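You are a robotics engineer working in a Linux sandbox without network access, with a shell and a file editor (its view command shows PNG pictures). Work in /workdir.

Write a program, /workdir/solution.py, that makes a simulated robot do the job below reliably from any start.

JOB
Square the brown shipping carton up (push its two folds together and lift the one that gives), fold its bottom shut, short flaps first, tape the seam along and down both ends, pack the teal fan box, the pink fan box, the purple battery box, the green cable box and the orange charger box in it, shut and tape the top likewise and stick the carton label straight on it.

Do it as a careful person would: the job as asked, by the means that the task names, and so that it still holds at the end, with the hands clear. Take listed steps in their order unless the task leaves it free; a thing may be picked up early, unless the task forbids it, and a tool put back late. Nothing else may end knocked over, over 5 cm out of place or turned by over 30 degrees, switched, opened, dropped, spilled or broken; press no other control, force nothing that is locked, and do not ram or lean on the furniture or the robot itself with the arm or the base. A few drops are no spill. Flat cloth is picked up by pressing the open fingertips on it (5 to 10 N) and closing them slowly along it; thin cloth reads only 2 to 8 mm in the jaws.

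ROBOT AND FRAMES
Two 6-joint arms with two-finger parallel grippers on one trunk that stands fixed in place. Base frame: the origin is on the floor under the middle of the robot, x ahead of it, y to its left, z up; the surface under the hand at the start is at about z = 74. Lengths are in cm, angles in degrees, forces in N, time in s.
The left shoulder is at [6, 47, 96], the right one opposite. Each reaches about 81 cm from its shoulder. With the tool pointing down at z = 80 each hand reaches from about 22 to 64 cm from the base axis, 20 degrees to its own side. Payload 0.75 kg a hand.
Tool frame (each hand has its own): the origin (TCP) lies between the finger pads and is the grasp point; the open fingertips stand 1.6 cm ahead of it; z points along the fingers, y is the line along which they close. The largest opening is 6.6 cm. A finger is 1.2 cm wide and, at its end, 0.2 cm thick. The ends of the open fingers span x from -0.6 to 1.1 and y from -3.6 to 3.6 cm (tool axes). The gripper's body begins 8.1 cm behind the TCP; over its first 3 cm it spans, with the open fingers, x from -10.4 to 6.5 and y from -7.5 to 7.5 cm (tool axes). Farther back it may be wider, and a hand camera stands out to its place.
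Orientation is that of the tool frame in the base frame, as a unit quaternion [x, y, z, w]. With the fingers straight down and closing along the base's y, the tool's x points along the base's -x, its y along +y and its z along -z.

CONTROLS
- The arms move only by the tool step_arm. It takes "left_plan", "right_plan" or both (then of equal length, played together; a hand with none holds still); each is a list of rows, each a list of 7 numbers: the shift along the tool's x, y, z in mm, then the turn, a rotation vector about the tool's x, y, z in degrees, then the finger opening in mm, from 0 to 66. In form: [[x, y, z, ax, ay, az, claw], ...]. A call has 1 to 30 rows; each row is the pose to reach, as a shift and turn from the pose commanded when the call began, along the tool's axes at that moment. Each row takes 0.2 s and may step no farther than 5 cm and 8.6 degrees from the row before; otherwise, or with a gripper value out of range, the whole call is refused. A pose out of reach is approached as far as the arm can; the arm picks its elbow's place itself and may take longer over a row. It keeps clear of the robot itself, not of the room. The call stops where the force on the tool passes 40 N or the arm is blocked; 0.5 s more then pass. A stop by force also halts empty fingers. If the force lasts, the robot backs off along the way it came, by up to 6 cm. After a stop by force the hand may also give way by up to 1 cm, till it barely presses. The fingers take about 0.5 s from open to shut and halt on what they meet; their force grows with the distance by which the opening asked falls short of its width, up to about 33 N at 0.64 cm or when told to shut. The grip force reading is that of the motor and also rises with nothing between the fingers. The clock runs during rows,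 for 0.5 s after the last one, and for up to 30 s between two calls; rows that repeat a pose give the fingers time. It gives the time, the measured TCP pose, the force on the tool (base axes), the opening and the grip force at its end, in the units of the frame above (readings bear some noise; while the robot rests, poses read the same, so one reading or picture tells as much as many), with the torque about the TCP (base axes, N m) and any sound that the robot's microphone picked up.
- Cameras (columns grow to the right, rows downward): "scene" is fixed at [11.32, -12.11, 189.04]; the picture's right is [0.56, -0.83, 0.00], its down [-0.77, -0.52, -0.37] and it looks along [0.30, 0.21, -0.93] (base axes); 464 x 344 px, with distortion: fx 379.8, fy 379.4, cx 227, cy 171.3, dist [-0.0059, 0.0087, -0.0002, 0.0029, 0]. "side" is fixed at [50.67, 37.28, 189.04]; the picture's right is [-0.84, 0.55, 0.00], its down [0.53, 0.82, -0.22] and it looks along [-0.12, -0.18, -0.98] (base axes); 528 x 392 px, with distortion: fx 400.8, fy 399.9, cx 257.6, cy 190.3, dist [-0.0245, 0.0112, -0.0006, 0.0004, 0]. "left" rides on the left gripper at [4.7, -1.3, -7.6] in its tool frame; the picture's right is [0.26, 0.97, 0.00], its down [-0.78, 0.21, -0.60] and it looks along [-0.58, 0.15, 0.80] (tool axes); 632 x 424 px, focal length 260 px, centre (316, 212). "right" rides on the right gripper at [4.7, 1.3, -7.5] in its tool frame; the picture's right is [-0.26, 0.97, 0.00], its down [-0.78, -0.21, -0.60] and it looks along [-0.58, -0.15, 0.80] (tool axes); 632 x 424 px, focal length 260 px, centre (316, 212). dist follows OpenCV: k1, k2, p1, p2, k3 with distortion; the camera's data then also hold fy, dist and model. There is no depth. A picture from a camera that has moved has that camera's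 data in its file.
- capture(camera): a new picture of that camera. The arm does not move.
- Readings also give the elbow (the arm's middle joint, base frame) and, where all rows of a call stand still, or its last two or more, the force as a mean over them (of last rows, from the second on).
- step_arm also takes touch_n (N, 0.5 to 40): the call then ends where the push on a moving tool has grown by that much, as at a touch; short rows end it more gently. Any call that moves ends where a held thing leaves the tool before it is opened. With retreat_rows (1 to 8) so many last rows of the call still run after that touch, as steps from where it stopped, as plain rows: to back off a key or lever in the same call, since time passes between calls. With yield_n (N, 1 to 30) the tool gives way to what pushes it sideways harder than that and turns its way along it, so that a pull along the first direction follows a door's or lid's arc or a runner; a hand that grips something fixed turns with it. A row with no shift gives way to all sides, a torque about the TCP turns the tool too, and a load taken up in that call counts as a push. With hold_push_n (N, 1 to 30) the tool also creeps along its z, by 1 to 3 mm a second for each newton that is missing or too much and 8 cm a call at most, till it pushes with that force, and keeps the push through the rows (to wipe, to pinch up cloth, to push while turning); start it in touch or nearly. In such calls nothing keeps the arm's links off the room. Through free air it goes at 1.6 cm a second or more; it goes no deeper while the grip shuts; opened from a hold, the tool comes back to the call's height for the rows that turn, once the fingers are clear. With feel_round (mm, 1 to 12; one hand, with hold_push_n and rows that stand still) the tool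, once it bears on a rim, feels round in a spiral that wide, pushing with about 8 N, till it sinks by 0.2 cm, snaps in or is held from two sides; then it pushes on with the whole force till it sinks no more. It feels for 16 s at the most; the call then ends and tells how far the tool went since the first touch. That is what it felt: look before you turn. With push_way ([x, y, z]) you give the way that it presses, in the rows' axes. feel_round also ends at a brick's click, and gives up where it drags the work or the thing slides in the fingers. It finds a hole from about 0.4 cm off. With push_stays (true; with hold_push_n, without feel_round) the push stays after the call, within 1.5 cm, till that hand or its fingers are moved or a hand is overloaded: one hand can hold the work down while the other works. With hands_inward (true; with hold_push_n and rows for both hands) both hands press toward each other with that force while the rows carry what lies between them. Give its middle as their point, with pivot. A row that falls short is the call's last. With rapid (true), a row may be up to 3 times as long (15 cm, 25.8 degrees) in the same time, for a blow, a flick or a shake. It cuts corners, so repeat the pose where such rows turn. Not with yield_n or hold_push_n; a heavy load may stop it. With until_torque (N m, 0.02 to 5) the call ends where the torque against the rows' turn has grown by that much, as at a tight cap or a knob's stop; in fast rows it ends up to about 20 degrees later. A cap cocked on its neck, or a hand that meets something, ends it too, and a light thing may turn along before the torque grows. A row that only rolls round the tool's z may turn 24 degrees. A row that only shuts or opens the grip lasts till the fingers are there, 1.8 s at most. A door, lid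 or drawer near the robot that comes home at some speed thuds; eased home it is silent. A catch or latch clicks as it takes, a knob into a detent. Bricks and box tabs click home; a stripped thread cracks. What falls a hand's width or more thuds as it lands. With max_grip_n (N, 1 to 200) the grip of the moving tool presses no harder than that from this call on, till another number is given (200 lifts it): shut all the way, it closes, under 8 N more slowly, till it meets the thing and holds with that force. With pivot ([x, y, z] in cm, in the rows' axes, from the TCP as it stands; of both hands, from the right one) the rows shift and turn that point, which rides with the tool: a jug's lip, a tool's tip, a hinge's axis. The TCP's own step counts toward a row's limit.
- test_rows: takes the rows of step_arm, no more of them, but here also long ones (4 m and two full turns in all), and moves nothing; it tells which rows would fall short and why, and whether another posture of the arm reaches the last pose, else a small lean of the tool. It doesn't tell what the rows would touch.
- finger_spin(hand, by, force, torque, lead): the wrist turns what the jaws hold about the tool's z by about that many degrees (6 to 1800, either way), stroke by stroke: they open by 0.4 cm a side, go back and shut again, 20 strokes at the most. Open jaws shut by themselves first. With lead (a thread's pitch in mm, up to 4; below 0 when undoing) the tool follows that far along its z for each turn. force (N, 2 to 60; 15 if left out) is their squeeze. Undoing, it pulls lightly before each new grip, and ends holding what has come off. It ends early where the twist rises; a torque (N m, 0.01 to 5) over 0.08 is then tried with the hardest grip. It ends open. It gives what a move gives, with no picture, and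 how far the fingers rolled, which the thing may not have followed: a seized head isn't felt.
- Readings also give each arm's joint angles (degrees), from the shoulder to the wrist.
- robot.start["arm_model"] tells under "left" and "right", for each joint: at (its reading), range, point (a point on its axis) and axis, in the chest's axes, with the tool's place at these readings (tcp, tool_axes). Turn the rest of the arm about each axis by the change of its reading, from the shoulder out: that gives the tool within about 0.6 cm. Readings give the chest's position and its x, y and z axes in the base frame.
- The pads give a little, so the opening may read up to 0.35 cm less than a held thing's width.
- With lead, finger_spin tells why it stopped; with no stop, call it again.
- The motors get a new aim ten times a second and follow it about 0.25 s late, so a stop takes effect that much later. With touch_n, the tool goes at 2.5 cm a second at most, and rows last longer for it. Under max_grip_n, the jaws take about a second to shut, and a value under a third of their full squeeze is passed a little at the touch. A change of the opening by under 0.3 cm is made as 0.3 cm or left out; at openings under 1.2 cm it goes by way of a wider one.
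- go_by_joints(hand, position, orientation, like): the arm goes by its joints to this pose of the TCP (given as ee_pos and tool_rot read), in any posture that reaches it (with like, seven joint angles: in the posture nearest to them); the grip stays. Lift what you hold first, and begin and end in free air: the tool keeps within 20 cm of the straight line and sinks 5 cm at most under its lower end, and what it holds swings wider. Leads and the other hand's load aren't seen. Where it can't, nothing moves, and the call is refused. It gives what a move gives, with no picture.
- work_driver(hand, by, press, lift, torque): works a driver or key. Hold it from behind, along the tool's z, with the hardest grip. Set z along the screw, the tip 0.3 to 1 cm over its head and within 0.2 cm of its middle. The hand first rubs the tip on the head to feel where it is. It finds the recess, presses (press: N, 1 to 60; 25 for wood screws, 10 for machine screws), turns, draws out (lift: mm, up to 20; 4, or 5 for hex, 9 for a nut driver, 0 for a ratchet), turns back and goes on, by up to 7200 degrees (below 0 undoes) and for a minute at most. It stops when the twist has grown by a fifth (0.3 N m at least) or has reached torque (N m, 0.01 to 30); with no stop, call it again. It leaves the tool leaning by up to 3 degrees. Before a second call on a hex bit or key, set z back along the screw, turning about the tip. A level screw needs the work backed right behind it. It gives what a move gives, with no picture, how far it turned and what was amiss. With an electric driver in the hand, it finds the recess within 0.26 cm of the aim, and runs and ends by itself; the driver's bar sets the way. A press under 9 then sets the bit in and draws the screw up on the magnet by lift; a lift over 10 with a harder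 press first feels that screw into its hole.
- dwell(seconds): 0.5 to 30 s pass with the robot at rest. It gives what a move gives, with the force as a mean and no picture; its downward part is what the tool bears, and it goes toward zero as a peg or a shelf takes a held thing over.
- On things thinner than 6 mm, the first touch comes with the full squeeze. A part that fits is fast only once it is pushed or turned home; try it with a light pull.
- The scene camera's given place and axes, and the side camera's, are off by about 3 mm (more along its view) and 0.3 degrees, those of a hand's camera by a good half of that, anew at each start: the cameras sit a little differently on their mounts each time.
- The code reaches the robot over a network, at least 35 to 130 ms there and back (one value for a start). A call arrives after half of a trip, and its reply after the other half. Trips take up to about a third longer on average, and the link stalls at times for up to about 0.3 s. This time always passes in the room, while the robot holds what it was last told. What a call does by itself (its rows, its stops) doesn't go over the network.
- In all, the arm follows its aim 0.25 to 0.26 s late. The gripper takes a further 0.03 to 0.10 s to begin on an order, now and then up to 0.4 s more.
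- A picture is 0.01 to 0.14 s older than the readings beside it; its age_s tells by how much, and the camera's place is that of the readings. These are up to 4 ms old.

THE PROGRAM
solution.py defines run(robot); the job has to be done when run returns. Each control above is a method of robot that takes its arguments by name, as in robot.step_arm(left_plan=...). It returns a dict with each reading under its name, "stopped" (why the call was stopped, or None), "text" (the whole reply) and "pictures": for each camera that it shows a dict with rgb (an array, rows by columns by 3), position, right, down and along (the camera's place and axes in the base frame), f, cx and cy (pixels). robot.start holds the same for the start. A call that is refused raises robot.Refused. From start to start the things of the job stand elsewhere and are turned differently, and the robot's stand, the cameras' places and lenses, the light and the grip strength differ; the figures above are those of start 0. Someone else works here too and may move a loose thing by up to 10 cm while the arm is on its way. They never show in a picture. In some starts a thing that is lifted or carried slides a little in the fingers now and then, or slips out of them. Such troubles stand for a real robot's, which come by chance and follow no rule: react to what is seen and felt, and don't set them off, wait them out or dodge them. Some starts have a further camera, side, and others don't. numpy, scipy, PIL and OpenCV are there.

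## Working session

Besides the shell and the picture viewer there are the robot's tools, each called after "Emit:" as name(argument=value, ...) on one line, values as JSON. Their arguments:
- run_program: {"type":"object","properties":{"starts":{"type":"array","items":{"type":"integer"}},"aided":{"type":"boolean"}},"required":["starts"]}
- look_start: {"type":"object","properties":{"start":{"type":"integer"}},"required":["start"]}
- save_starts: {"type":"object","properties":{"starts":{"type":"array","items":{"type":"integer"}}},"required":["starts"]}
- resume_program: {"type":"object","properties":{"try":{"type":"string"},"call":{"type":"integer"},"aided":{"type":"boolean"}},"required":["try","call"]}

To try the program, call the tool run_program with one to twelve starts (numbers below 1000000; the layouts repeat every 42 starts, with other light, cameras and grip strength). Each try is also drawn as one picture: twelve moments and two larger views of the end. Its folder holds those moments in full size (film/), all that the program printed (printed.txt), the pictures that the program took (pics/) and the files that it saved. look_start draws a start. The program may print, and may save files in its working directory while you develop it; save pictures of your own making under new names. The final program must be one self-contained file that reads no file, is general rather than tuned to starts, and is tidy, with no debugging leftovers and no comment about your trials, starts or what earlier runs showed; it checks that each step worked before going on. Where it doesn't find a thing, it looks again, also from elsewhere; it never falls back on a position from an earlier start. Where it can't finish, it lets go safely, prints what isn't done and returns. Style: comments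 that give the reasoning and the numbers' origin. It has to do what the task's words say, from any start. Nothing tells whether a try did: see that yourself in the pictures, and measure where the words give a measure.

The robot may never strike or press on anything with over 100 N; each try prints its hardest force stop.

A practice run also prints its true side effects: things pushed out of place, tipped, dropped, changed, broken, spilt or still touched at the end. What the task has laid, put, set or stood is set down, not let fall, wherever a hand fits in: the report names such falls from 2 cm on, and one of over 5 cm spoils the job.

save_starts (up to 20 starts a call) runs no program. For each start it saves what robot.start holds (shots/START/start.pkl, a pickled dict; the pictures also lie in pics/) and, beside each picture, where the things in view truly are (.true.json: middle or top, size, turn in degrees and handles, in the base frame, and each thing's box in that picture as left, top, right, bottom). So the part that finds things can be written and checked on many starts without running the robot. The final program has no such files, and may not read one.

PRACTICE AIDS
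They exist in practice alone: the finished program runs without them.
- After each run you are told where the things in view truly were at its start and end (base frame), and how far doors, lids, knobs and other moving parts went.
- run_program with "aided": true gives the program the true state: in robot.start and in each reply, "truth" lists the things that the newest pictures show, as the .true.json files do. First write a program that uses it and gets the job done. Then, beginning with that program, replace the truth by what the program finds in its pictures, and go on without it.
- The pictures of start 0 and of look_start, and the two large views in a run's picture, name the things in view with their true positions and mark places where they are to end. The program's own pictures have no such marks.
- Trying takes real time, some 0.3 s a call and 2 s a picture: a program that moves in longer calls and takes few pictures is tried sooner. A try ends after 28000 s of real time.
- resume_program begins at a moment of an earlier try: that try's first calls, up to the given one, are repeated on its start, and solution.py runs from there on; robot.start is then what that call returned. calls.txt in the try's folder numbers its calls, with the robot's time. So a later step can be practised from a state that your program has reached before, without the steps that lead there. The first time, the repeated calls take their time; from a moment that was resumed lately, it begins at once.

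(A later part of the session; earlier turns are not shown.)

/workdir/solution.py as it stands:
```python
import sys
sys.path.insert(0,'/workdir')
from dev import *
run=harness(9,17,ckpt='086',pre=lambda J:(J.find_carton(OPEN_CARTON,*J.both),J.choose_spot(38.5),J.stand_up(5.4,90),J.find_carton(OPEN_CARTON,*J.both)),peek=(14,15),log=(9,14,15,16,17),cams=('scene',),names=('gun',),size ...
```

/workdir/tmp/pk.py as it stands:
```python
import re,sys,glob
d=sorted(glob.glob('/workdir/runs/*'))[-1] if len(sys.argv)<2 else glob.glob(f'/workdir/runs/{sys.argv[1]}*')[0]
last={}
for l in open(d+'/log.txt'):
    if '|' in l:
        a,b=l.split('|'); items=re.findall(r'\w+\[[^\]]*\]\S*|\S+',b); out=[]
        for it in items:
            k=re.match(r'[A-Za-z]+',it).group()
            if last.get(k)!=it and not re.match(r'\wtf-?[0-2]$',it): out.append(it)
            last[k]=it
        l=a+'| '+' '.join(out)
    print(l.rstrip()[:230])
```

```bash
cd /workdir; python3 tmp/pk.py | grep -v "'heard': 'rip\|^approach\|^grip" | cut -c1-180 | head -120
```

```text
resumed, hands off by 1.57 C[22.9 2.2 79.2]86/90 btf-1 ftf1 ltf1 rtf1
roomiest Place(x=np.float64(38.5), y=np.float64(4.0), yaw=0.0) 0.0
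#255 go:1074 L e[-0.4 0.1 -0.8] F[-5 6 -1] o5.0 R e[0.1 -0.1 -0.2] F[-4 -4 -1] o4.9 | C[22.9 2.2 79.2]86/90
#256 go:1074 L e[0.2 -0.0 0.3] F[-3 3 -2] o5.0 R e[0.1 0.0 -0.1] F[2 1 -0] o4.9 |
#257 go:1074 L e[0.1 0.1 -0.3] F[0 -0 2] o5.0 R e[-0.0 0.1 0.0] F[-0 -0 2] o4.9 |
#259 go:1074 L e[-0.1 0.0 -0.2] F[-4 3 -0] o0.2 R e[-0.4 0.3 -0.3] F[-8 -6 -1] o0.2 | C[28.9 4.3 79.6]89/90
#260 go:1074 L e[0.2 0.0 0.1] F[1 -1 3] o0.2 R e[-0.1 0.2 0.2] F[-3 -0 6] o0.2 | C[29.2 4.2 79.3]89/90
== 9 packing the teal box: call 287 t=440 cpu=0 carton 38.4 4.3 -1 | C[29.2 4.2 79.2]89/90
== 10 packing the pink box: call 304 t=470 cpu=0 carton 38.4 4.3 -1 |
== 11 packing the purple box: call 322 t=496 cpu=0 carton 38.4 4.3 -1 |
== 12 packing the green box: call 342 t=524 cpu=0 carton 38.4 4.3 -1 |
== 13 packing the orange box: call 359 t=548 cpu=0 carton 38.4 4.3 -1 | C[28.9 4.2 79.2]90/90
#366 crease_short_flaps:1186 L e[-0.1 0.1 -0.6] F[-3 2 -0] o0.0 R e[-0.1 0.0 -0.1] F[-3 -3 0] o0.0 |
#368 crease_short_flaps:1187 L e[0.2 -0.3 0.4] F[0 -2 5] o0.0 R e[0.4 0.2 0.4] F[1 2 5] o0.0 | ltf104 rtf105
#371 crease_short_flaps:1190 L e[-0.1 -0.2 -0.3] F[1 -1 -3] o0.0 R e[0.0 0.0 -0.5] F[1 1 -3] o0.0 | ltf61 rtf61
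#373 fold_long_flaps:1214 L e[0.1 0.1 0.1] F[0 -0 2] o0.0 R e[0.4 -0.0 0.3] F[3 3 -2] o6.6 |
#375 fold_long_flaps:1215 L e[0.2 -0.1 0.1] F[1 -0 2] o0.0 R e[-0.2 -0.2 0.0] F[-2 -2 2] o6.6 |
#377 fold_long_flaps:1217 L e[-0.6 -0.8 0.5] F[1 -6 22] o0.0 R e[-0.7 0.9 0.5] F[-2 3 17] o6.6 | ltf106 rtf106
#379 fold_long_flaps:1220 R e[-1.0 0.9 -0.2] F[-0 4 11] o4.6 | ftf55 ltf96
#381 fold_long_flaps:1224 R e[-0.3 0.5 0.3] F[-4 -2 7] o5.8 | ftf87 ltf90
#383 fold_long_flaps:1226 R e[0.2 0.4 0.2] F[-1 -2 16] o0.0 | ftf90
#385 fold_long_flaps:1228 L e[-0.5 -0.2 -0.4] F[-5 3 -0] o6.6 | rtf90
#387 fold_long_flaps:1230 L e[0.3 0.2 0.3] F[0 2 21] o6.6 | C[28.2 4.1 79.2]93/90 btf90
#389 fold_long_flaps:1233 R e[0.1 0.3 0.1] F[4 3 -2] o0.0 |
== 14 folding the top shut: call 389 t=589 cpu=0 carton 38.1 4.2 -1 |
#401 aim_gun:1307 R p[38.3 -15.7 91.7] e[-0.1 -0.3 -0.3] F[-4 -0 -6] o2.2 | C[28.2 4.0 79.2]93/90 gun[38.4 -19.8 104.6]97/92 roller[37.8 -15.0 90.5]52
#403 aim_gun:1309 R p[36.8 7.8 88.5] e[-0.6 0.1 0.0] F[-4 -4 -5] o2.2 | gun[36.7 2.5 100.4]98/92 roller[35.9 8.1 86.5]48
aim [-0.8  0.5  0.1  0.5]
#408 aim_gun:1309 R p[37.1 7.7 88.1] e[-0.2 0.1 -0.4] F[6 5 -3] o2.2 | gun[37.6 2.4 100.0]95/92 roller[37.1 8.1 86.2]48
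aim [0.2 0.5 0.1 0.5]
#412 roll:1336 R p[37.4 7.6 87.7] e[0.1 0.0 0.2] F[2 2 -2] o2.2 | gun[37.5 2.4 99.6]94/90 roller[37.1 8.0 85.8]48
#414 roll:1336 R p[36.9 3.3 85.0] e[0.2 -0.3 0.3] F[2 4 5] o2.3 | gun[37.2 -1.2 98.4]93/89 roller[36.8 6.6 85.7]39
#416 roll:1336 R p[37.4 -10.4 84.5] e[0.1 -0.5 -0.2] F[1 1 5] o2.3 | gun[37.9 -16.6 97.0]93/89 roller[37.4 -7.0 85.5]30
#418 roll:1336 R p[38.6 -12.1 85.6] e[0.5 -0.8 -0.3] F[-1 -0 -2] o2.3 | gun[39.0 -19.9 95.4]93/90 roller[38.6 -11.9 82.7]38
#420 roll:1336 R p[38.0 -9.4 84.2] e[0.1 -0.4 0.0] F[0 -10 -0] o2.3 | gun[38.5 -17.6 93.6]94/91 roller[37.9 -9.5 81.0]38
#422 roll:1336 R p[38.1 -9.4 79.0] e[0.3 -0.4 0.1] F[1 -8 1] o2.3 | gun[38.5 -17.6 88.4]94/90 roller[37.9 -9.6 75.8]38
#424 roll:1336 R p[38.6 -11.7 79.1] e[0.6 -0.1 0.7] F[-4 -9 2] o2.3 | gun[38.7 -13.3 91.7]94/90 roller[38.7 -13.5 76.7]71
   ! 425 {'heard': 'snap'}
#426 roll:1336 R p[38.6 -18.4 78.4] e[0.1 -0.0 0.0] F[5 3 -4] o2.3 | gun[38.9 -19.8 91.0]96/91 roller[38.9 -20.2 76.0]72
strip ['rip', 'rip, rip, rip', 'rip, snap, rip'] rip snap
#441 aim_gun:1307 R p[38.5 -15.5 91.8] e[0.2 -0.2 -0.2] F[-4 -1 -6] o2.2 | gun[38.6 -19.7 104.8]98/92 roller[37.9 -14.7 90.7]51
#443 aim_gun:1309 R p[37.1 8.0 88.8] e[-0.2 0.3 0.3] F[-4 -4 -5] o2.2 | gun[36.9 2.5 101.4]98/92 roller[36.0 8.8 87.8]45
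aim [-0.8  0.5  0.1  0.4]
#448 aim_gun:1309 R p[37.0 7.6 88.0] e[-0.3 -0.0 -0.5] F[6 5 -3] o2.2 | gun[37.5 2.2 100.6]95/91 roller[37.0 8.4 87.0]46
aim [0.  0.5 0.1 0.4]
#453 roll:1336 R p[37.0 7.6 87.5] e[-0.3 -0.0 -0.0] F[2 1 -2] o2.2 | gun[37.3 2.1 100.0]94/90 roller[36.9 8.2 86.3]46
#455 roll:1336 R p[37.1 3.0 84.8] e[0.4 -0.6 0.1] F[3 4 4] o2.3 | gun[37.4 -1.8 98.4]92/89 roller[37.1 6.0 85.6]39
#457 roll:1336 R p[37.5 -10.4 84.5] e[0.1 -0.6 -0.2] F[0 -0 4] o2.3 | gun[38.0 -17.1 97.1]92/89 roller[37.7 -7.5 85.6]31
#459 roll:1336 R p[38.3 -12.2 85.6] e[0.3 -0.9 -0.3] F[-5 -0 -4] o2.2 | gun[38.9 -20.3 96.0]93/89 roller[38.5 -11.9 83.6]36
#461 roll:1336 R p[38.1 -9.1 84.7] e[0.2 -0.1 0.5] F[-0 -7 -0] o2.3 | gun[38.5 -17.8 94.4]93/90 roller[38.1 -9.5 82.0]37
#463 roll:1336 R p[38.1 -9.1 79.2] e[0.3 -0.1 0.3] F[1 -8 1] o2.3 | gun[38.5 -17.8 89.0]93/89 roller[38.1 -9.5 76.6]37
#465 roll:1336 R p[38.0 -10.9 79.2] e[-0.0 0.6 0.8] F[-3 -4 -3] o2.3 | gun[38.2 -12.9 92.3]95/91 roller[38.2 -12.8 77.3]70
   ! 466 {'heard': 'snap'}
#467 roll:1336 R p[38.8 -18.4 78.6] e[0.3 -0.1 0.2] F[5 3 -4] o2.3 | gun[39.1 -20.0 91.7]94/90 roller[39.1 -20.2 76.7]71
strip ['rip, rip', 'rip, rip', 'rip, snap, rip'] rip snap
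#482 aim_gun:1307 R p[38.5 -15.6 92.0] e[0.1 -0.2 -0.0] F[-4 -1 -5] o2.2 | gun[38.6 -19.8 105.1]96/91 roller[38.1 -14.8 91.0]51
#484 aim_gun:1309 R p[37.2 7.5 88.5] e[-0.1 -0.1 -0.0] F[-5 -4 -6] o2.2 | gun[37.2 2.0 101.2]96/91 roller[36.5 8.3 87.6]46
aim [-0.6  0.5  0.1  0.4]
#487 roll:1336 R p[37.6 7.7 87.4] e[0.3 0.0 -0.1] F[5 4 -4] o2.2 | gun[37.8 2.1 100.2]94/90 roller[37.4 8.4 86.6]46
#489 roll:1336 R p[36.9 3.2 84.7] e[0.1 -0.4 -0.0] F[4 3 4] o2.3 | gun[37.2 -1.6 98.4]92/89 roller[36.9 6.2 85.6]39
#491 roll:1336 R p[37.2 -10.2 84.3] e[-0.1 -0.4 -0.4] F[-0 2 6] o2.3 | gun[37.8 -17.0 97.1]92/89 roller[37.5 -7.4 85.6]31
#493 roll:1336 R p[38.1 -12.1 85.1] e[0.0 -0.7 -0.8] F[-4 -1 -6] o2.2 | gun[38.8 -20.2 95.8]93/90 roller[38.4 -11.7 83.5]36
#495 roll:1336 R p[37.8 -9.2 84.0] e[-0.1 -0.2 -0.2] F[-2 -8 0] o2.3 | gun[38.3 -17.6 93.7]94/91 roller[37.7 -9.4 81.2]37
#497 roll:1336 R p[37.9 -9.2 78.7] e[0.1 -0.2 -0.2] F[2 -8 0] o2.3 | gun[38.3 -17.6 88.4]94/90 roller[37.7 -9.6 75.8]38
#499 roll:1336 R p[38.5 -11.4 79.1] e[0.5 0.2 0.7] F[-4 -8 2] o2.3 | gun[38.5 -13.1 91.9]94/90 roller[38.5 -13.3 76.9]71
   ! 500 {'heard': 'snap'}
#501 roll:1336 R p[38.7 -18.2 78.4] e[0.2 0.1 0.0] F[5 2 -4] o2.3 | gun[38.7 -19.7 91.2]95/91 roller[38.7 -20.1 76.2]72
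strip ['rip, rip', 'rip, rip', 'rip, snap, rip'] rip snap
#516 aim_gun:1307 R p[38.6 -15.5 91.9] e[0.3 -0.2 -0.1] F[-4 -1 -6] o2.2 | gun[38.4 -19.8 104.9]97/92 roller[37.8 -14.9 90.8]51
#518 aim_gun:1309 R p[36.9 7.8 88.5] e[-0.4 0.1 0.0] F[-4 -5 -5] o2.2 | gun[36.6 2.3 101.1]97/92 roller[35.8 8.5 87.5]46
aim [-0.9  0.5  0.1  0.4]
#522 aim_gun:1309 R p[37.4 7.9 88.2] e[0.0 0.2 -0.3] F[6 5 -3] o2.2 | gun[37.5 2.4 100.8]94/91 roller[37.1 8.7 87.2]46
aim [0.1 0.5 0.1 0.4]
#526 roll:1336 R p[37.4 7.6 87.6] e[0.1 -0.0 0.1] F[1 0 -3] o2.2 | gun[37.4 2.2 100.2]93/89 roller[37.1 8.5 86.6]46
#528 roll:1336 R p[36.8 3.1 84.8] e[0.1 -0.5 0.1] F[3 3 4] o2.3 | gun[37.1 -1.6 98.4]91/88 roller[37.0 6.2 85.6]39
#530 roll:1336 R p[37.2 -10.5 84.4] e[-0.1 -0.6 -0.3] F[1 1 5] o2.3 | gun[37.7 -17.2 97.1]92/89 roller[37.4 -7.6 85.6]31
#532 roll:1336 R p[38.1 -12.2 85.6] e[0.1 -0.8 -0.3] F[-4 -1 -4] o2.2 | gun[38.6 -20.3 96.1]92/89 roller[38.3 -11.7 83.9]35
#534 roll:1336 R p[38.0 -9.1 84.7] e[0.1 -0.1 0.5] F[0 -7 0] o2.3 | gun[38.4 -17.8 94.3]93/90 roller[38.0 -9.5 81.9]37
#536 roll:1336 R p[37.9 -9.1 79.3] e[0.1 -0.1 0.4] F[1 -7 1] o2.3 | gun[38.3 -17.8 88.9]93/89 roller[37.9 -9.6 76.4]37
#538 roll:1336 R p[38.0 -11.2 79.1] e[-0.0 0.3 0.7] F[-4 -6 -1] o2.3 | gun[38.1 -13.1 92.1]92/90 roller[38.1 -13.1 77.1]71
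   ! 539 {'heard': 'snap'}
#540 roll:1336 R p[38.5 -18.4 78.6] e[0.0 -0.0 0.2] F[6 2 -4] o2.3 | gun[38.7 -20.0 91.6]93/90 roller[38.7 -20.2 76.6]71
strip ['rip, rip', 'rip, rip', 'rip, snap, rip'] rip snap
FAILED in 15 call 547 Trouble('the tape does not take') ['<lambda>:1551', 'first_strip:1373', 'tape_right_end:1364']
```

```bash
cd /workdir; wc -l src/*.py dev.py; cat build.sh go.sh; cat src/1_arms.py
```

```text
  345 src/1_arms.py
  290 src/2_eyes.py
  126 src/3_things.py
  133 src/4_bench.py
  266 src/5_carton.py
   73 src/6_flaps.py
  146 src/7_tape.py
  138 src/8_pack.py
   36 src/9_run.py
   99 dev.py
 1652 total
#!/bin/bash
cd /workdir; cat src/[0-9]_*.py > job.py; python3 -c "import job"
#!/bin/bash
# go.sh "harness args"
cd /workdir; ./build.sh && printf "import sys\nsys.path.insert(0,'/workdir')\nfrom dev import *\nrun=harness($1)\n" > solution.py
"""Squares, tapes, packs, shuts and labels the shipping carton.

Lengths are in cm, angles in degrees, forces in N, all in the base frame unless said otherwise.
"""
import itertools
from dataclasses import dataclass, field, replace
from functools import cached_property

import cv2
import numpy as np
from scipy.optimize import minimize
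from scipy.spatial.transform import Rotation


class Trouble(Exception):
    """A step that cannot be finished."""


# ---------------------------------------------------------------------------------------------
# Geometry
# ---------------------------------------------------------------------------------------------

X, Y, Z = np.eye(3)
TABLE = 74.0


def vec(*values):
    return np.array(values, float)


def unit(v):
    return v / np.linalg.norm(v)


def turned(rotvec):
    """The rotation matrix of a rotation vector in degrees."""
    return cv2.Rodrigues(np.radians(np.asarray(rotvec, float)))[0]


def rot(axis, degrees):
    return turned(axis * degrees)


def rotvec(matrix):
    return Rotation.from_matrix(matrix).as_rotvec(degrees=True)


def sin(degrees):
    return np.sin(np.radians(degrees))


def cos(degrees):
    return np.cos(np.radians(degrees))


def wrap(degrees, period=360):
    return (degrees + period / 2) % period - period / 2


def heading(v):
    return np.degrees(np.arctan2(v[1], v[0]))


@dataclass(frozen=True)
class Place:
    """A level frame on the table. Called with (x, y, height) it gives that point in the base frame."""
    x: float
    y: float
    yaw: float = 0.0

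    @property
    def axes(self):
        return rot(Z, self.yaw)

    def __call__(self, x=0.0, y=0.0, z=0.0):
        return vec(self.x, self.y, TABLE) + self.axes @ vec(x, y, z)

    def local(self, points):
        return (points - self()) @ self.axes

    def moved(self, x=0.0, y=0.0, yaw=0.0):
        return Place(*self(x, y)[:2], self.yaw + yaw)

    def toward(self, other, share):
        return Place(*(a + (b - a) * share for a, b in zip(vars(self).values(), vars(other).values())))

    def distance(self, other):
        return np.hypot(self.x - other.x, self.y - other.y)


# ---------------------------------------------------------------------------------------------
# The arms
# ---------------------------------------------------------------------------------------------

# Links and joint ranges as robot.start["arm_model"] gives them. Its third joint never moves.
UPPER_ARM, UPPER_ARM_LEAN, FOREARM, HAND = 30.594, 11.31, 30.0, 20.0
JOINT_RANGE = np.array([[-175, 175], [-104, 70], [2, 178], [-175, 175], [-105, 126], [-175, 175]])
LEVEL = np.column_stack([-Z, Y, X])  # the tool pointing ahead, its small camera underneath

# The joints are springs with friction: N m per radian, from how far they give under a known push,
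# and the degrees by which each stays behind its aim.
STIFFNESS = vec(77, 265, 260, 44, 96, 10)
FRICTION_LAG = vec(0.17, 0.55, 0.27, 0.12, 0.2, 0.22)

TCP = vec(0, 0, 0)
TIP = vec(0, 0, 1.7)  # the fingertips, in the tool's axes
OPEN = 6.6


def pointing(azimuth, dip, roll=0):
    """Tool axes: pointing to that azimuth and so far below level. At roll 0 the fingers close level."""
    return rot(Z, azimuth) @ rot(Y, dip) @ LEVEL @ rot(Z, roll)


DOWN = pointing(0, 90)


@dataclass(frozen=True)
class Way:
    """A station on a hand's path: the point `at` of the tool stands at `point` and pushes with `push`."""
    point: np.ndarray
    axes: np.ndarray
    claw: float = None
    push: np.ndarray = field(default_factory=lambda: np.zeros(3))
    at: np.ndarray = field(default_factory=TIP.copy)

    @property
    def tcp(self):
        return self.point - self.axes @ self.at

    def shifted(self, by, **changes):
        return replace(self, point=self.point + by, **changes)

    def backed(self, by, **changes):
        return self.shifted(-by * self.axes[:, 2], **changes)

    def toward(self, other, share):
        """On the straight way to the other station, turning about that one's tool point."""
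        start = self.tcp + self.axes @ other.at
        return replace(other, point=start + (other.point - start) * share,
                       axes=self.axes @ turned(rotvec(self.axes.T @ other.axes) * share),
                       push=self.push + (other.push - self.push) * share)


class Arm:
    """One arm. Its poses are true ones: the readings with the joints' offsets put right."""

    def __init__(self, name):
        self.name = name
        self.side = 1 if name == "left" else -1  # the sign of y on this arm's side
        self.shoulder = vec(6, 47 * self.side, 96)
        self.offset = np.zeros(6)  # true minus read joint angles
        self.mount = np.zeros(6)   # shift and turn of the camera on the hand
        self.sag = np.zeros(6)     # where the joints come to rest in free air, less their aim
        self.sense = np.zeros(6)   # the way each joint last turned
        self.load = None           # weight and centre (tool axes) of a heavy thing in the hand

    def read(self, reply):
        self.angles = np.delete(reply[self.name + "_joint angles"], 2)
        self.reading = (vec(*reply[self.name + "_ee_pos"]),
                        Rotation.from_quat(reply[self.name + "_tool_rot"]).as_matrix())
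        self.opening = reply[self.name + "_opening"]
        self.force = vec(*reply[self.name + "_ft_force"])

    def restart(self, claw):
        """Goes on from where the arm stands, as the robot does after a stop."""
        self.sent = self.reading
        self.command = self.angles.astype(float)
        self.aim = self.wanted = self.angles + self.offset
        self.sense = np.zeros(6)
        self.way = replace(self.here(), claw=claw)

    def here(self, at=TIP):
        tcp, axes = self.forward(self.angles + self.offset)
        return Way(tcp + axes @ at, axes, at=at)

    def chain(self, q):
        """Each joint's axis and a point on it, and the tool's axes."""
        m = -self.side
        base = rot(Z, m * q[0])
        elbow = self.shoulder + base @ rot(Y, q[1] + UPPER_ARM_LEAN) @ Z * UPPER_ARM
        fore = base @ rot(Y, q[1] + q[2] - 90)
        wrist = elbow + fore @ X * FOREARM
        rolled = fore @ rot(X, m * q[3])
        tool = rolled @ rot(Y, q[4]) @ rot(X, m * q[5]) @ LEVEL
        axes = np.array([m * Z, base @ Y, base @ Y, m * fore @ X, rolled @ Y, m * tool @ Z])
        return axes, np.array([self.shoulder, self.shoulder, elbow, wrist, wrist, wrist]), tool

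    def forward(self, q):
        _, points, tool = self.chain(q)
        return points[-1] + tool @ Z * HAND, tool

    def solve(self, way, spare=1.0):
        """Joint angles with the wrist bent downward, as it starts; None if under `spare` is left."""
        m = -self.side
        wrist = way.tcp - way.axes @ Z * HAND - self.shoulder
        out, span = np.hypot(*wrist[:2]), np.linalg.norm(wrist)
        if not 8 < span < UPPER_ARM + FOREARM - 0.2 * spare:
            return None
        rise = np.degrees(np.arctan2(wrist[2], out)
                          + np.arccos((UPPER_ARM ** 2 + span ** 2 - FOREARM ** 2) / (2 * UPPER_ARM * span)))
        slope = np.degrees(np.arctan2(wrist[2] - UPPER_ARM * sin(rise), out - UPPER_ARM * cos(rise)))
        w = (rot(Z, heading(wrist)) @ rot(Y, -slope)).T @ way.axes @ LEVEL.T
        shoulder = 90 - rise - UPPER_ARM_LEAN
        q = vec(m * heading(wrist), shoulder, 90 - shoulder - slope, m * heading((-w[2, 0], w[1, 0])),
                np.degrees(np.arccos(np.clip(w[0, 0], -1, 1))), m * heading((w[0, 2], w[0, 1])))
        inside = (q > JOINT_RANGE[:, 0] + 4 * spare) & (q < JOINT_RANGE[:, 1] - 4 * spare)
        return q if inside.all() else None

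    def joints(self, way):
        q = self.solve(way)
        if q is None:
            raise Trouble(f"the {self.name} hand does not reach {np.round(way.point)}")
        return q

    def reaching(self, way):
        """The station with the tool leaned away from the shoulder as far as the arm's length asks."""
        axis = unit(np.cross(way.point - self.shoulder, Z))
        leaned = (replace(way, axes=rot(axis, lean) @ way.axes) for lean in range(0, 45, 4))
        return next((station for station in leaned if self.solve(station, spare=4) is not None), way)

    def give(self, q, way):
        """The degrees by which the joints must be aimed beyond q for the push and the load."""
        axes, points, tool = self.chain(q)
        tcp = points[-1] + tool @ Z * HAND
        forces = [(way.push, way.at)] + ([(self.load[0] * Z, self.load[1])] if self.load else [])
        torque = sum((np.cross(tcp + tool @ at - points, f) * axes).sum(1) / 100 for f, at in forces)
        return np.degrees(torque / STIFFNESS)

    def command_for(self, q, way):
        """The joint angles to ask for, so that the joints truly get to q."""
        wanted = q + self.give(q, way) - self.sag
        change = wanted - self.wanted
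        self.sense = np.where(np.abs(change) > 0.02, np.sign(change), self.sense)
        self.aim, self.way, self.wanted = q, way, wanted
        return wanted + FRICTION_LAG * self.sense - self.offset


class Arms:
    """Moves both arms along stations, in rows that step_arm takes."""

    ROW_SHIFT, ROW_TURN, ROWS = 4.8, 8.3, 30  # a little under the limits of step_arm

    def __init__(self, robot):
        self.robot = robot
        self.left, self.right = self.both = Arm("left"), Arm("right")
        self.heard = []
        self.take(robot.start)
        for arm in self.both:
            arm.restart(min(arm.opening, OPEN))

    def take(self, reply):
        # A row that falls short shifts all later ones, so it counts as a stop.
        self.stopped = reply["stopped"] or next((key for key in reply if "out of reach" in key), None)
        self.heard += [str(value) for key, value in reply.items() if "heard" in key]
        for arm in self.both:
            arm.read(reply)

    def zero(self):
        """Rows count from a commanded pose that no reading shows; go_by_joints sets it outright."""
        for arm in self.both:
            position, axes = arm.reading
            self.take(self.robot.go_by_joints(
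                hand=arm.name, position=position.tolist(),
                orientation=Rotation.from_matrix(axes).as_quat().tolist()))
            arm.restart(arm.way.claw)
            arm.sent = position, axes

    def move(self, paths, step=3.0, turn=7.0, hold=0, swing=False, touching=False, **options):
        """Takes each arm of `paths` through its stations, at `step` cm and `turn` degrees a row.

        With `swing` the joints turn evenly instead of the tool going straight. Unless a hand pushes
        or is `touching`, what it falls short at the end is made good in the moves that follow.
        """
        paths = {arm: path if isinstance(path, list) else [path] for arm, path in paths.items()}
        commands = {arm: [] for arm in paths}
        for leg in range(max(map(len, paths.values()))):
            ends, count = {}, 1
            for arm, path in paths.items():
                end = path[min(leg, len(path) - 1)]
                end = replace(end, claw=arm.way.claw) if end.claw is None else end
                ends[arm] = arm.way, arm.aim, end, arm.joints(end)
                count = max(count, np.linalg.norm(end.point - arm.way.toward(end, 0).point) / step,
                            np.linalg.norm(rotvec(arm.way.axes.T @ end.axes)) / turn,
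                            np.linalg.norm(end.push - arm.way.push) / 4,
                            np.abs(ends[arm][3] - arm.aim).max() / 14)
            count = int(np.ceil(count - 1e-6))
            for arm, (start, q_start, end, q_end) in ends.items():
                for share in np.arange(1, count + 1) / count:
                    way = start.toward(end, share)
                    q = q_start + (q_end - q_start) * share if swing else arm.joints(way)
                    commands[arm].append((arm.command_for(q, way), way.claw))
        self.play({arm: rows + rows[-1:] * hold for arm, rows in commands.items()}, **options)
        for arm in paths:
            if not (self.stopped or touching or arm.way.push.any()):
                arm.sag += 0.8 * np.clip(arm.angles + arm.offset - arm.aim, -1.5, 1.5)
        if self.stopped and "as much as was asked" not in self.stopped:
            raise Trouble(f"the arm was stopped: {self.stopped}")

    def play(self, commands, **options):
        """Sends rows of joint angles and openings, split where a row would be too long."""
        rows = {arm: [] for arm in commands}
        for row in zip(*commands.values()):
            for count in itertools.count(1):
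                parts = {arm: [arm.forward(arm.command + (q - arm.command) * k / count)
                               for k in range(1, count + 1)] for arm, (q, _) in zip(commands, row)}
                if count > 30 or all(self.short([(rows[arm] or [arm.sent])[-1]] + poses)
                                     for arm, poses in parts.items()):
                    break
            for arm, (q, claw) in zip(commands, row):
                rows[arm] += [(*pose, claw) for pose in parts[arm]]
                arm.command = q
        for first in range(0, len(rows[arm]), self.ROWS):
            plans = {}
            for arm in commands:
                origin, axes = arm.sent
                chunk = rows[arm][first:first + self.ROWS]
                plans[arm.name + "_plan"] = [
                    np.r_[(p - origin) @ axes * 10, rotvec(axes.T @ r), claw * 10].tolist() for p, r, claw in chunk]
                arm.sent = chunk[-1][:2]
            self.take(self.robot.step_arm(**plans, **options))
            if self.stopped:
                for arm in commands:
                    arm.restart(arm.way.claw)
                return

    def short(self, poses):
        return all(np.linalg.norm(b[0] - a[0]) < self.ROW_SHIFT
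                   and np.linalg.norm(rotvec(a[1].T @ b[1])) < self.ROW_TURN for a, b in zip(poses, poses[1:]))

    def settle(self, *arms, within=0.25):
        """Repeats the last station until the hands truly stand there."""
        for _ in range(3):
            if all(np.linalg.norm(arm.here(arm.way.at).point - arm.way.point) < within for arm in arms):
                return
            self.move({arm: arm.way for arm in arms})

    def wait(self, seconds):
        self.take(self.robot.dwell(seconds=seconds))

    def grip(self, claw, *arms, **options):
        """Opens or shuts the fingers; such a row lasts until they are there."""
        for arm in arms:
            arm.way = replace(arm.way, claw=claw)
        self.take(self.robot.step_arm(**{arm.name + "_plan": [[0] * 6 + [claw * 10]] for arm in arms}, **options))
```

```bash
cd /workdir; cat src/7_tape.py; cat src/9_run.py; cat dev.py
```

```text
# ---------------------------------------------------------------------------------------------
# Taping
# ---------------------------------------------------------------------------------------------

# In the gun's frame: where the handle is gripped, the roller's middle, and the centre of its 4.5 N.
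HANDLE, ROLLER, GUN_CENTRE = vec(-8.5, -1.8, 2.9), vec(14.1, -5.0, 3.4), vec(2.5, 0.2, 2.9)
ROLLER_RADIUS, NOSE, TAPE = 1.1, 23.5, 4.8
IN_LINE = np.column_stack([Z, Y, -X])  # the gun's axes in the tool's, with the handle along the fingers


class Taper(Folder):

    def on_handle(self, raised=0.0, dip=90.0, claw=0.0):
        """The hand on the gun's handle, which is raised by so many degrees about the nose."""
        return Way(self.gun(*HANDLE + NOSE * vec(1 - cos(raised), 0, sin(raised))),
                   self.gun.axes @ pointing(0, dip), claw, at=TCP)

    def hanging(self, height):
        return self.on_handle().shifted(self.gun.axes @ vec(-2, 0, NOSE + height))

    def take_gun(self):
        """Takes the gun so that it points along the fingers; held crosswise it would twist out of them.

        With its nose left on the table, it turns between the pads as the handle is raised.
        """
        right = self.right

        def hover(gun):
            self.gun = gun
            return self.on_handle(claw=5.6).shifted(11 * Z)

        for _ in range(3):
            self.approach(right, GUN, self.gun, hover, self.seek_gun)
            self.move({right: self.on_handle(claw=5.6)}, step=1.5)
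            self.arms.grip(0, right)
            if 1.9 < right.opening < 2.5:
                self.move({right: [*(self.on_handle(a) for a in range(5, 51, 5)), self.on_handle(50, 50)]}, step=2, turn=5)
                right.load = 4.5, IN_LINE @ (GUN_CENTRE - HANDLE)
                self.move({right: [self.on_handle(50, 50).toward(self.hanging(4), 0.5).shifted(1.5 * Z), self.hanging(4)]},
                          step=1.5, turn=4)
                return
            self.arms.grip(5.6, right)
            self.move({right: hover(self.gun)})
        raise Trouble("the tape gun's handle cannot be gripped")

    def put_gun(self):
        right = self.right
        self.move({right: self.hanging(5)}, swing=True)
        self.move({right: self.on_handle(50, 50).shifted(2 * Z)}, step=1.5, turn=4, touching=True)
        right.load = None
        self.move({right: [self.on_handle(50, 50), *(self.on_handle(a) for a in range(50, -1, -5)),
                           self.on_handle().shifted(-0.3 * Z)]}, step=2, turn=5, hold=1, touching=True)
        self.arms.grip(5.6, right)
        self.move({right: self.on_handle(claw=5.6).shifted(12 * Z)})

    def rolling(self, y, height, dip, along=0.0, down=0.0):
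        """The gun's roller over the seam, its handle toward the right and raised by `dip`.

        Pressed down, the arm carries it sideways by a millimetre for each newton.
        """
        twist = rot(Y, self.twist)
        return Way(self.carton(-0.1 * down, y, height), self.carton.axes @ pointing(90, dip, 90) @ twist.T, 0,
                   self.carton.axes @ vec(0, along, -down), twist @ IN_LINE @ (ROLLER - HANDLE))

    def aim_gun(self, top, start, taped):
        """Hovers over the seam and finds how far the gun is twisted between the pads.

        The tape only takes within 1.3 cm of the seam, which is 3 degrees of twist. The left hand looks
        along the seam, or at the first strip's end, and sees the tape at the gun's nose.
        """
        right, (across, ahead, _), self.twist = self.right, self.carton.axes.T, 0.0
        self.move({right: self.rolling(-20, max(top + 5, 18), 50)}, swing=True)
        for _ in range(4):
            self.move({right: self.rolling(start, top + ROLLER_RADIUS + 3, 45)})
            self.arms.settle(right)
            view, roller = self.eyes.hand(self.left), right.here(right.way.at).point
            nose, clear = view.band(view.tan, line(roller + ahead, 2 * Z), across, TAPE)
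            if taped:
                seam, plain = view.band(view.tan, line(self.carton(0, LONG, top - 1), -2 * Z), across, TAPE)
            else:
                seam, plain = view.band(view.shade, line(self.carton(0, 5, top), 6 * ahead), across, 0.3)
            print('aim', np.round([nose, clear, seam, plain], 2))
            if clear < 0.15:
                break
            off = nose - (seam if plain > 0.1 and abs(seam) < 1.5 else 0)
            self.twist -= np.degrees(off / NOSE)
            if abs(off) < 0.7:
                return
        raise Trouble("the tape gun sits askew in the hand")

    def lay_strip(self, top, start):
        """Rolls tape from `start` along the seam, over its right end and down the wall, and cuts it.

        It has been laid if it rips off the roll on each stretch and only snaps at the blade.
        The gun rocks in the jaws: on the top its roller trails by 2.5 cm, on the wall it hangs 2.7 cm low.
        """
        right, high, out = self.right, top + ROLLER_RADIUS, -LONG - ROLLER_RADIUS

        def roll(*stations, **how):
            self.arms.heard.clear()
            self.move({right: [self.rolling(*station) for station in stations]}, **how)
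            return " ".join(self.arms.heard)

        roll((start, high + 2, 45))
        stretches = [roll((start, high + 0.5, 45), (start - 2, high - 0.8, 45, 0, 8), (start - 4, high - 0.8, 45, -2, 8), step=0.8)]
        if "rip" not in stretches[0]:
            roll((start - 4, high + 3, 45))
            return False
        stretches += [roll((-5, high - 0.8, 45, -3, 8), (out - 0.5, high - 0.8, 36, -1, 8), step=1)]
        corner = roll((out - 2, high + 0.4, 31, -2, 1), step=0.6)
        corner += roll((out - 1.5, top, 30, 0, 1), (out + 0.4, top - 0.2, 30, 6, 2), step=0.8)
        stretches += [roll((out + 0.4, top - 5.5, 30, 6, 3), step=1)]
        cut = roll((out - 0.6, top - 5.8, 48, 4, 3), (out - 2.2, top - 6, 65, 3, 2), step=1.5, turn=4)
        cut += roll((out - 4, top - 6, 65, 0, 1), (out - 9, top - 6, 65), step=1.5)
        print('strip', stretches, corner, cut)
        return all("rip" in heard for heard in stretches) and "snap" not in "".join(stretches) + corner and "snap" in cut

    def tape_right_end(self, top, start, taped):
        """With the left hand holding the flaps down; it lets go afterwards."""
        for _ in range(4):
            self.take_gun()
            self.aim_gun(top, start, taped)
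            laid = self.lay_strip(top, start)
            self.move({self.right: self.rolling(-23, max(self.right.way.point[2] - TABLE, 12), 70)})
            self.put_gun()
            if laid:
                break
        else:
            raise Trouble("the tape does not take")
        free = self.left.way.shifted(3 * Z, push=0 * Z)
        self.move({self.left: [free, free.backed(6)]})
        self.withdraw(*self.both)
        self.find_carton(carton(top), *self.both)

    def first_strip(self, top):
        self.withdraw(self.right)
        self.find_carton(carton(top), self.right)
        self.tape_right_end(top, 3, False)

    def second_strip(self, top):
        astride = self.tip((OPEN / 2, LONG - 1.6, top), -90, 38, claw=OPEN)
        self.move({self.left: astride.shifted(4 * Z)}, swing=True)
        self.move({self.left: [astride, replace(astride, push=-12 * Z)]}, step=1.2)
        self.tape_right_end(top, 8, True)


class Job(Packer):

    def shut(self, top):
        self.crease_short_flaps(top - BOARD)
        self.fold_long_flaps(top - BOARD)

    def shut_top(self):
        """The hands now work at the height of the robot's base plate, so the carton goes farther out."""
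        self.boxes.clear()
        self.withdraw(*self.both)
        self.find_carton(OPEN_CARTON, *self.both)
        self.shut(10.4)

    def inspect(self, top):
        for arm in self.both:
            self.move({arm: looking(self.carton(0, 10 * arm.side, top - 2), pointing(-90 * arm.side, 40), 24)}, swing=True)
            self.eyes.hand(arm)
            self.withdraw(arm)

    def steps(self):
        return [("finding the things", self.survey),
                ("squaring the carton", self.square),
                ("standing it bottom up", self.stand_on_head),
                ("folding the bottom shut", lambda: self.shut(19.4)),
                ("taping", lambda: self.first_strip(19.4)),
                ("turning", lambda: self.turn_round(19.4)),
                ("taping", lambda: self.second_strip(19.4)),
                ("laying over", self.lay_over),
                ("standing it upright", self.stand_upright),
                *((f"packing the {colour} box", lambda colour=colour: self.pack(colour)) for colour in BOXES),
                ("folding the top shut", self.shut_top),
                ("taping", lambda: self.first_strip(10.4)),
                ("turning", lambda: self.turn_round(10.4)),
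                ("taping", lambda: self.second_strip(10.4))]
"""development harness: logging, checkpoints, peeks"""
import sys,pickle,glob,os,time,traceback,inspect
sys.path.insert(0,'/workdir')
import job
from job import *
from PIL import Image,ImageDraw
np.set_printoptions(precision=1,suppress=True,linewidth=200)
import builtins
def print(*a,**k):
    with open('log.txt','a') as fh: builtins.print(*a,file=fh,**k)
job.print=print
class Proxy:
    def __init__(s,robot,n=0): s._r=robot; s.n=n; s.start=robot.start; s.last=robot.start; s.truth=robot.start.get('truth',[]); s.Refused=robot.Refused; s.clock=0; s.pics=[]
    def __getattr__(s,k):
        if k.startswith('_'): raise AttributeError(k)
        f=getattr(s._r,k)
        def call(**kw):
            r=f(**kw); s.n+=1; s.truth=r.get('truth',s.truth); s.clock=r.get('clock',s.clock)
            if k!='capture':
                s.last=r
                odd={a:str(b)[:70] for a,b in r.items() if any(w in a for w in('reach','stopped in','heard','left the','slid'))}
                if odd: print('   !',s.n,odd)
            return r
        return call
    def __getstate__(s): return {'n':s.n}
def f(v,n=1): return ' '.join(f'{x:.{n}f}' for x in v)
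def state(truth,names=()):
    out=[]
    for t in truth:
        n=t['name'].replace('brown shipping carton','').strip()
        if 'now' in t:
            if abs(t['now'])>0.5 and not ('wall' in n and abs(t['now']-90)<3) and not ('bottom' in n and abs(t['now']-90)<1): out.append(''.join(w[0] for w in n.split())+f"{t['now']:.0f}")
        elif n=='': out.append(f"C[{f(t['centre'])}]{t['yaw']:.0f}/{t['tilt']}")
        elif 'gun' in n and 'gun' in names and 'handles' in t:
            c=np.array(t['centre']); d=c-np.array(t['handles'][0]); h=rot(Z,t['yaw'])@X
            phi=-np.degrees(np.arctan2(d[2],d@h))+10.95; cs,sn=cos(phi),sin(phi)
            out.append(f"gun[{f(c)}]{t['yaw']:.0f}/{t.get('tilt')} roller[{f(c+14.1*(h*cs-Z*sn)-5*(h*sn+Z*cs))}]{phi:.0f}")
        elif any(w in n for w in names): out.append(f"{n.split()[0]}[{f(t.get('centre',t.get('top')))}]{t['yaw']:.0f}/{t.get('tilt')}")
    return ' '.join(sorted(out))
def harness(first=0,last=99,ckpt=None,peek=(),log=(),cams=None,names=(),custom=None,pre=None,size=30,every=lambda w:True):
    def run(robot):
        P=Proxy(robot)
        if ckpt:
            J=pickle.load(open(glob.glob(f'/workdir/runs/{ckpt}*/ck{first}.pkl')[0],'rb')); P.n=J.arms.robot.n
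            J.arms.robot=J.eyes.robot=P
            off=max(np.linalg.norm(a.reading[0]-robot.start[a.name+'_ee_pos']) for a in J.both)
            print('resumed, hands off by',round(off,2),state(P.truth))
            J.arms.take(robot.start); J.wall=getattr(J,'wall',65)
            if off>0.4 and not any(a.way.push.any() for a in J.both): J.arms.zero()
        else: J=Job(P)
        cur=[first]; shots=[]; move=Arms.move; grip=Arms.grip
        def note(arms,where):
            if cur[0] not in log and cur[0] not in peek or not every(where): return
            if cur[0] in peek:
                for c in cams or J.eyes.fixed:
                    v=View(P.capture(camera=c)['pictures'][c],1)
                    if c in J.eyes.fixed and J.carton:
                        px,d=v.project(J.carton(0,0,12)[None]); r=size*v.focal[0]/d[0]; u,w=px[0]
                        im=Image.fromarray(v.rgb).crop((u-r,w-r*.8,u+r,w+r*.8)).resize((300,240),Image.BICUBIC)
                    else: im=Image.fromarray(v.rgb).resize((300,240))
                    ImageDraw.Draw(im).text((2,2),f'{P.n} {where}',fill=(255,255,0)); shots.append(im)
            print(f'#{P.n} {where}',*[f"{a.name[0].upper()} {'p['+f(a.here(a.way.at).point)+'] ' if a.load else ''}e[{f(a.here(a.way.at).point-a.way.point)}] F[{f(a.force,0)}] o{a.opening:.1f}" for a in arms],'|',state(P.truth,names))
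        def caller():
            fr=inspect.stack()[2]; return f'{fr.function}:{fr.lineno}'
        def moved(self,paths,*a,**k):
            w=caller()
            try: move(self,paths,*a,**k)
            finally:
                if not w.startswith(('withdraw','settle')): note(list(paths),w)
        def gripped(self,claw,*arms,**k): w=caller(); grip(self,claw,*arms,**k); note(arms,w)
        Arms.move=moved; Arms.grip=gripped; J.move=J.arms.move
        hand,room=Eyes.hand,Eyes.room; views=[]
        def keep(v): views.append((cur[0],P.n,{k:x for k,x in vars(v).items() if k not in('masks','sums','hsv')},P.truth))
        def hand2(self,arm): v=hand(self,arm); keep(v); return v
        def room2(self): V=room(self); [keep(v) for v in V]; return V
        Eyes.hand,Eyes.room=hand2,room2
        try:
            if pre: pre(J)
            if custom: custom(J,P)
            for i,(name,step) in enumerate(J.steps()):
                if i<first or i>last or custom: continue
                cur[0]=i; t=time.process_time(); step()
                c=J.carton; print(f'== {i} {name}: call {P.n} t={P.clock:.0f} cpu={time.process_time()-t:.0f} carton {c.x:.1f} {c.y:.1f} {c.yaw:.0f} |',state(P.truth,names))
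                mv=J.move; J.move=None; pickle.dump(J,open(f'ck{i+1}.pkl','wb')); J.move=mv
        except Exception as e:
            print('FAILED in',cur[0],'call',P.n,repr(e),[f'{t.name}:{t.lineno}' for t in traceback.extract_tb(e.__traceback__)[1:] if t.name not in('moved','gripped')])
        finally:
            Arms.move,Arms.grip,Eyes.hand,Eyes.room=move,grip,hand,room
            pickle.dump(views,open('views.pkl','wb'))
            for k in range(0,len(shots),24):
                S=shots[k:k+24]; W=Image.new('RGB',(300*min(6,len(S)),240*-(-len(S)//6)))
                for j,im in enumerate(S): W.paste(im,(j%6*300,j//6*240))
                W.save(f'peek{k//24}.png')
    return run
def load_views(run):
    out=[]
    for step,n,d,T in pickle.load(open(glob.glob(f'/workdir/runs/{run}*/views.pkl')[0],'rb')):
        v=View.__new__(View); v.__dict__.update(d,sums={},step=step,n=n,truth=T); out.append(v)
    return out
```

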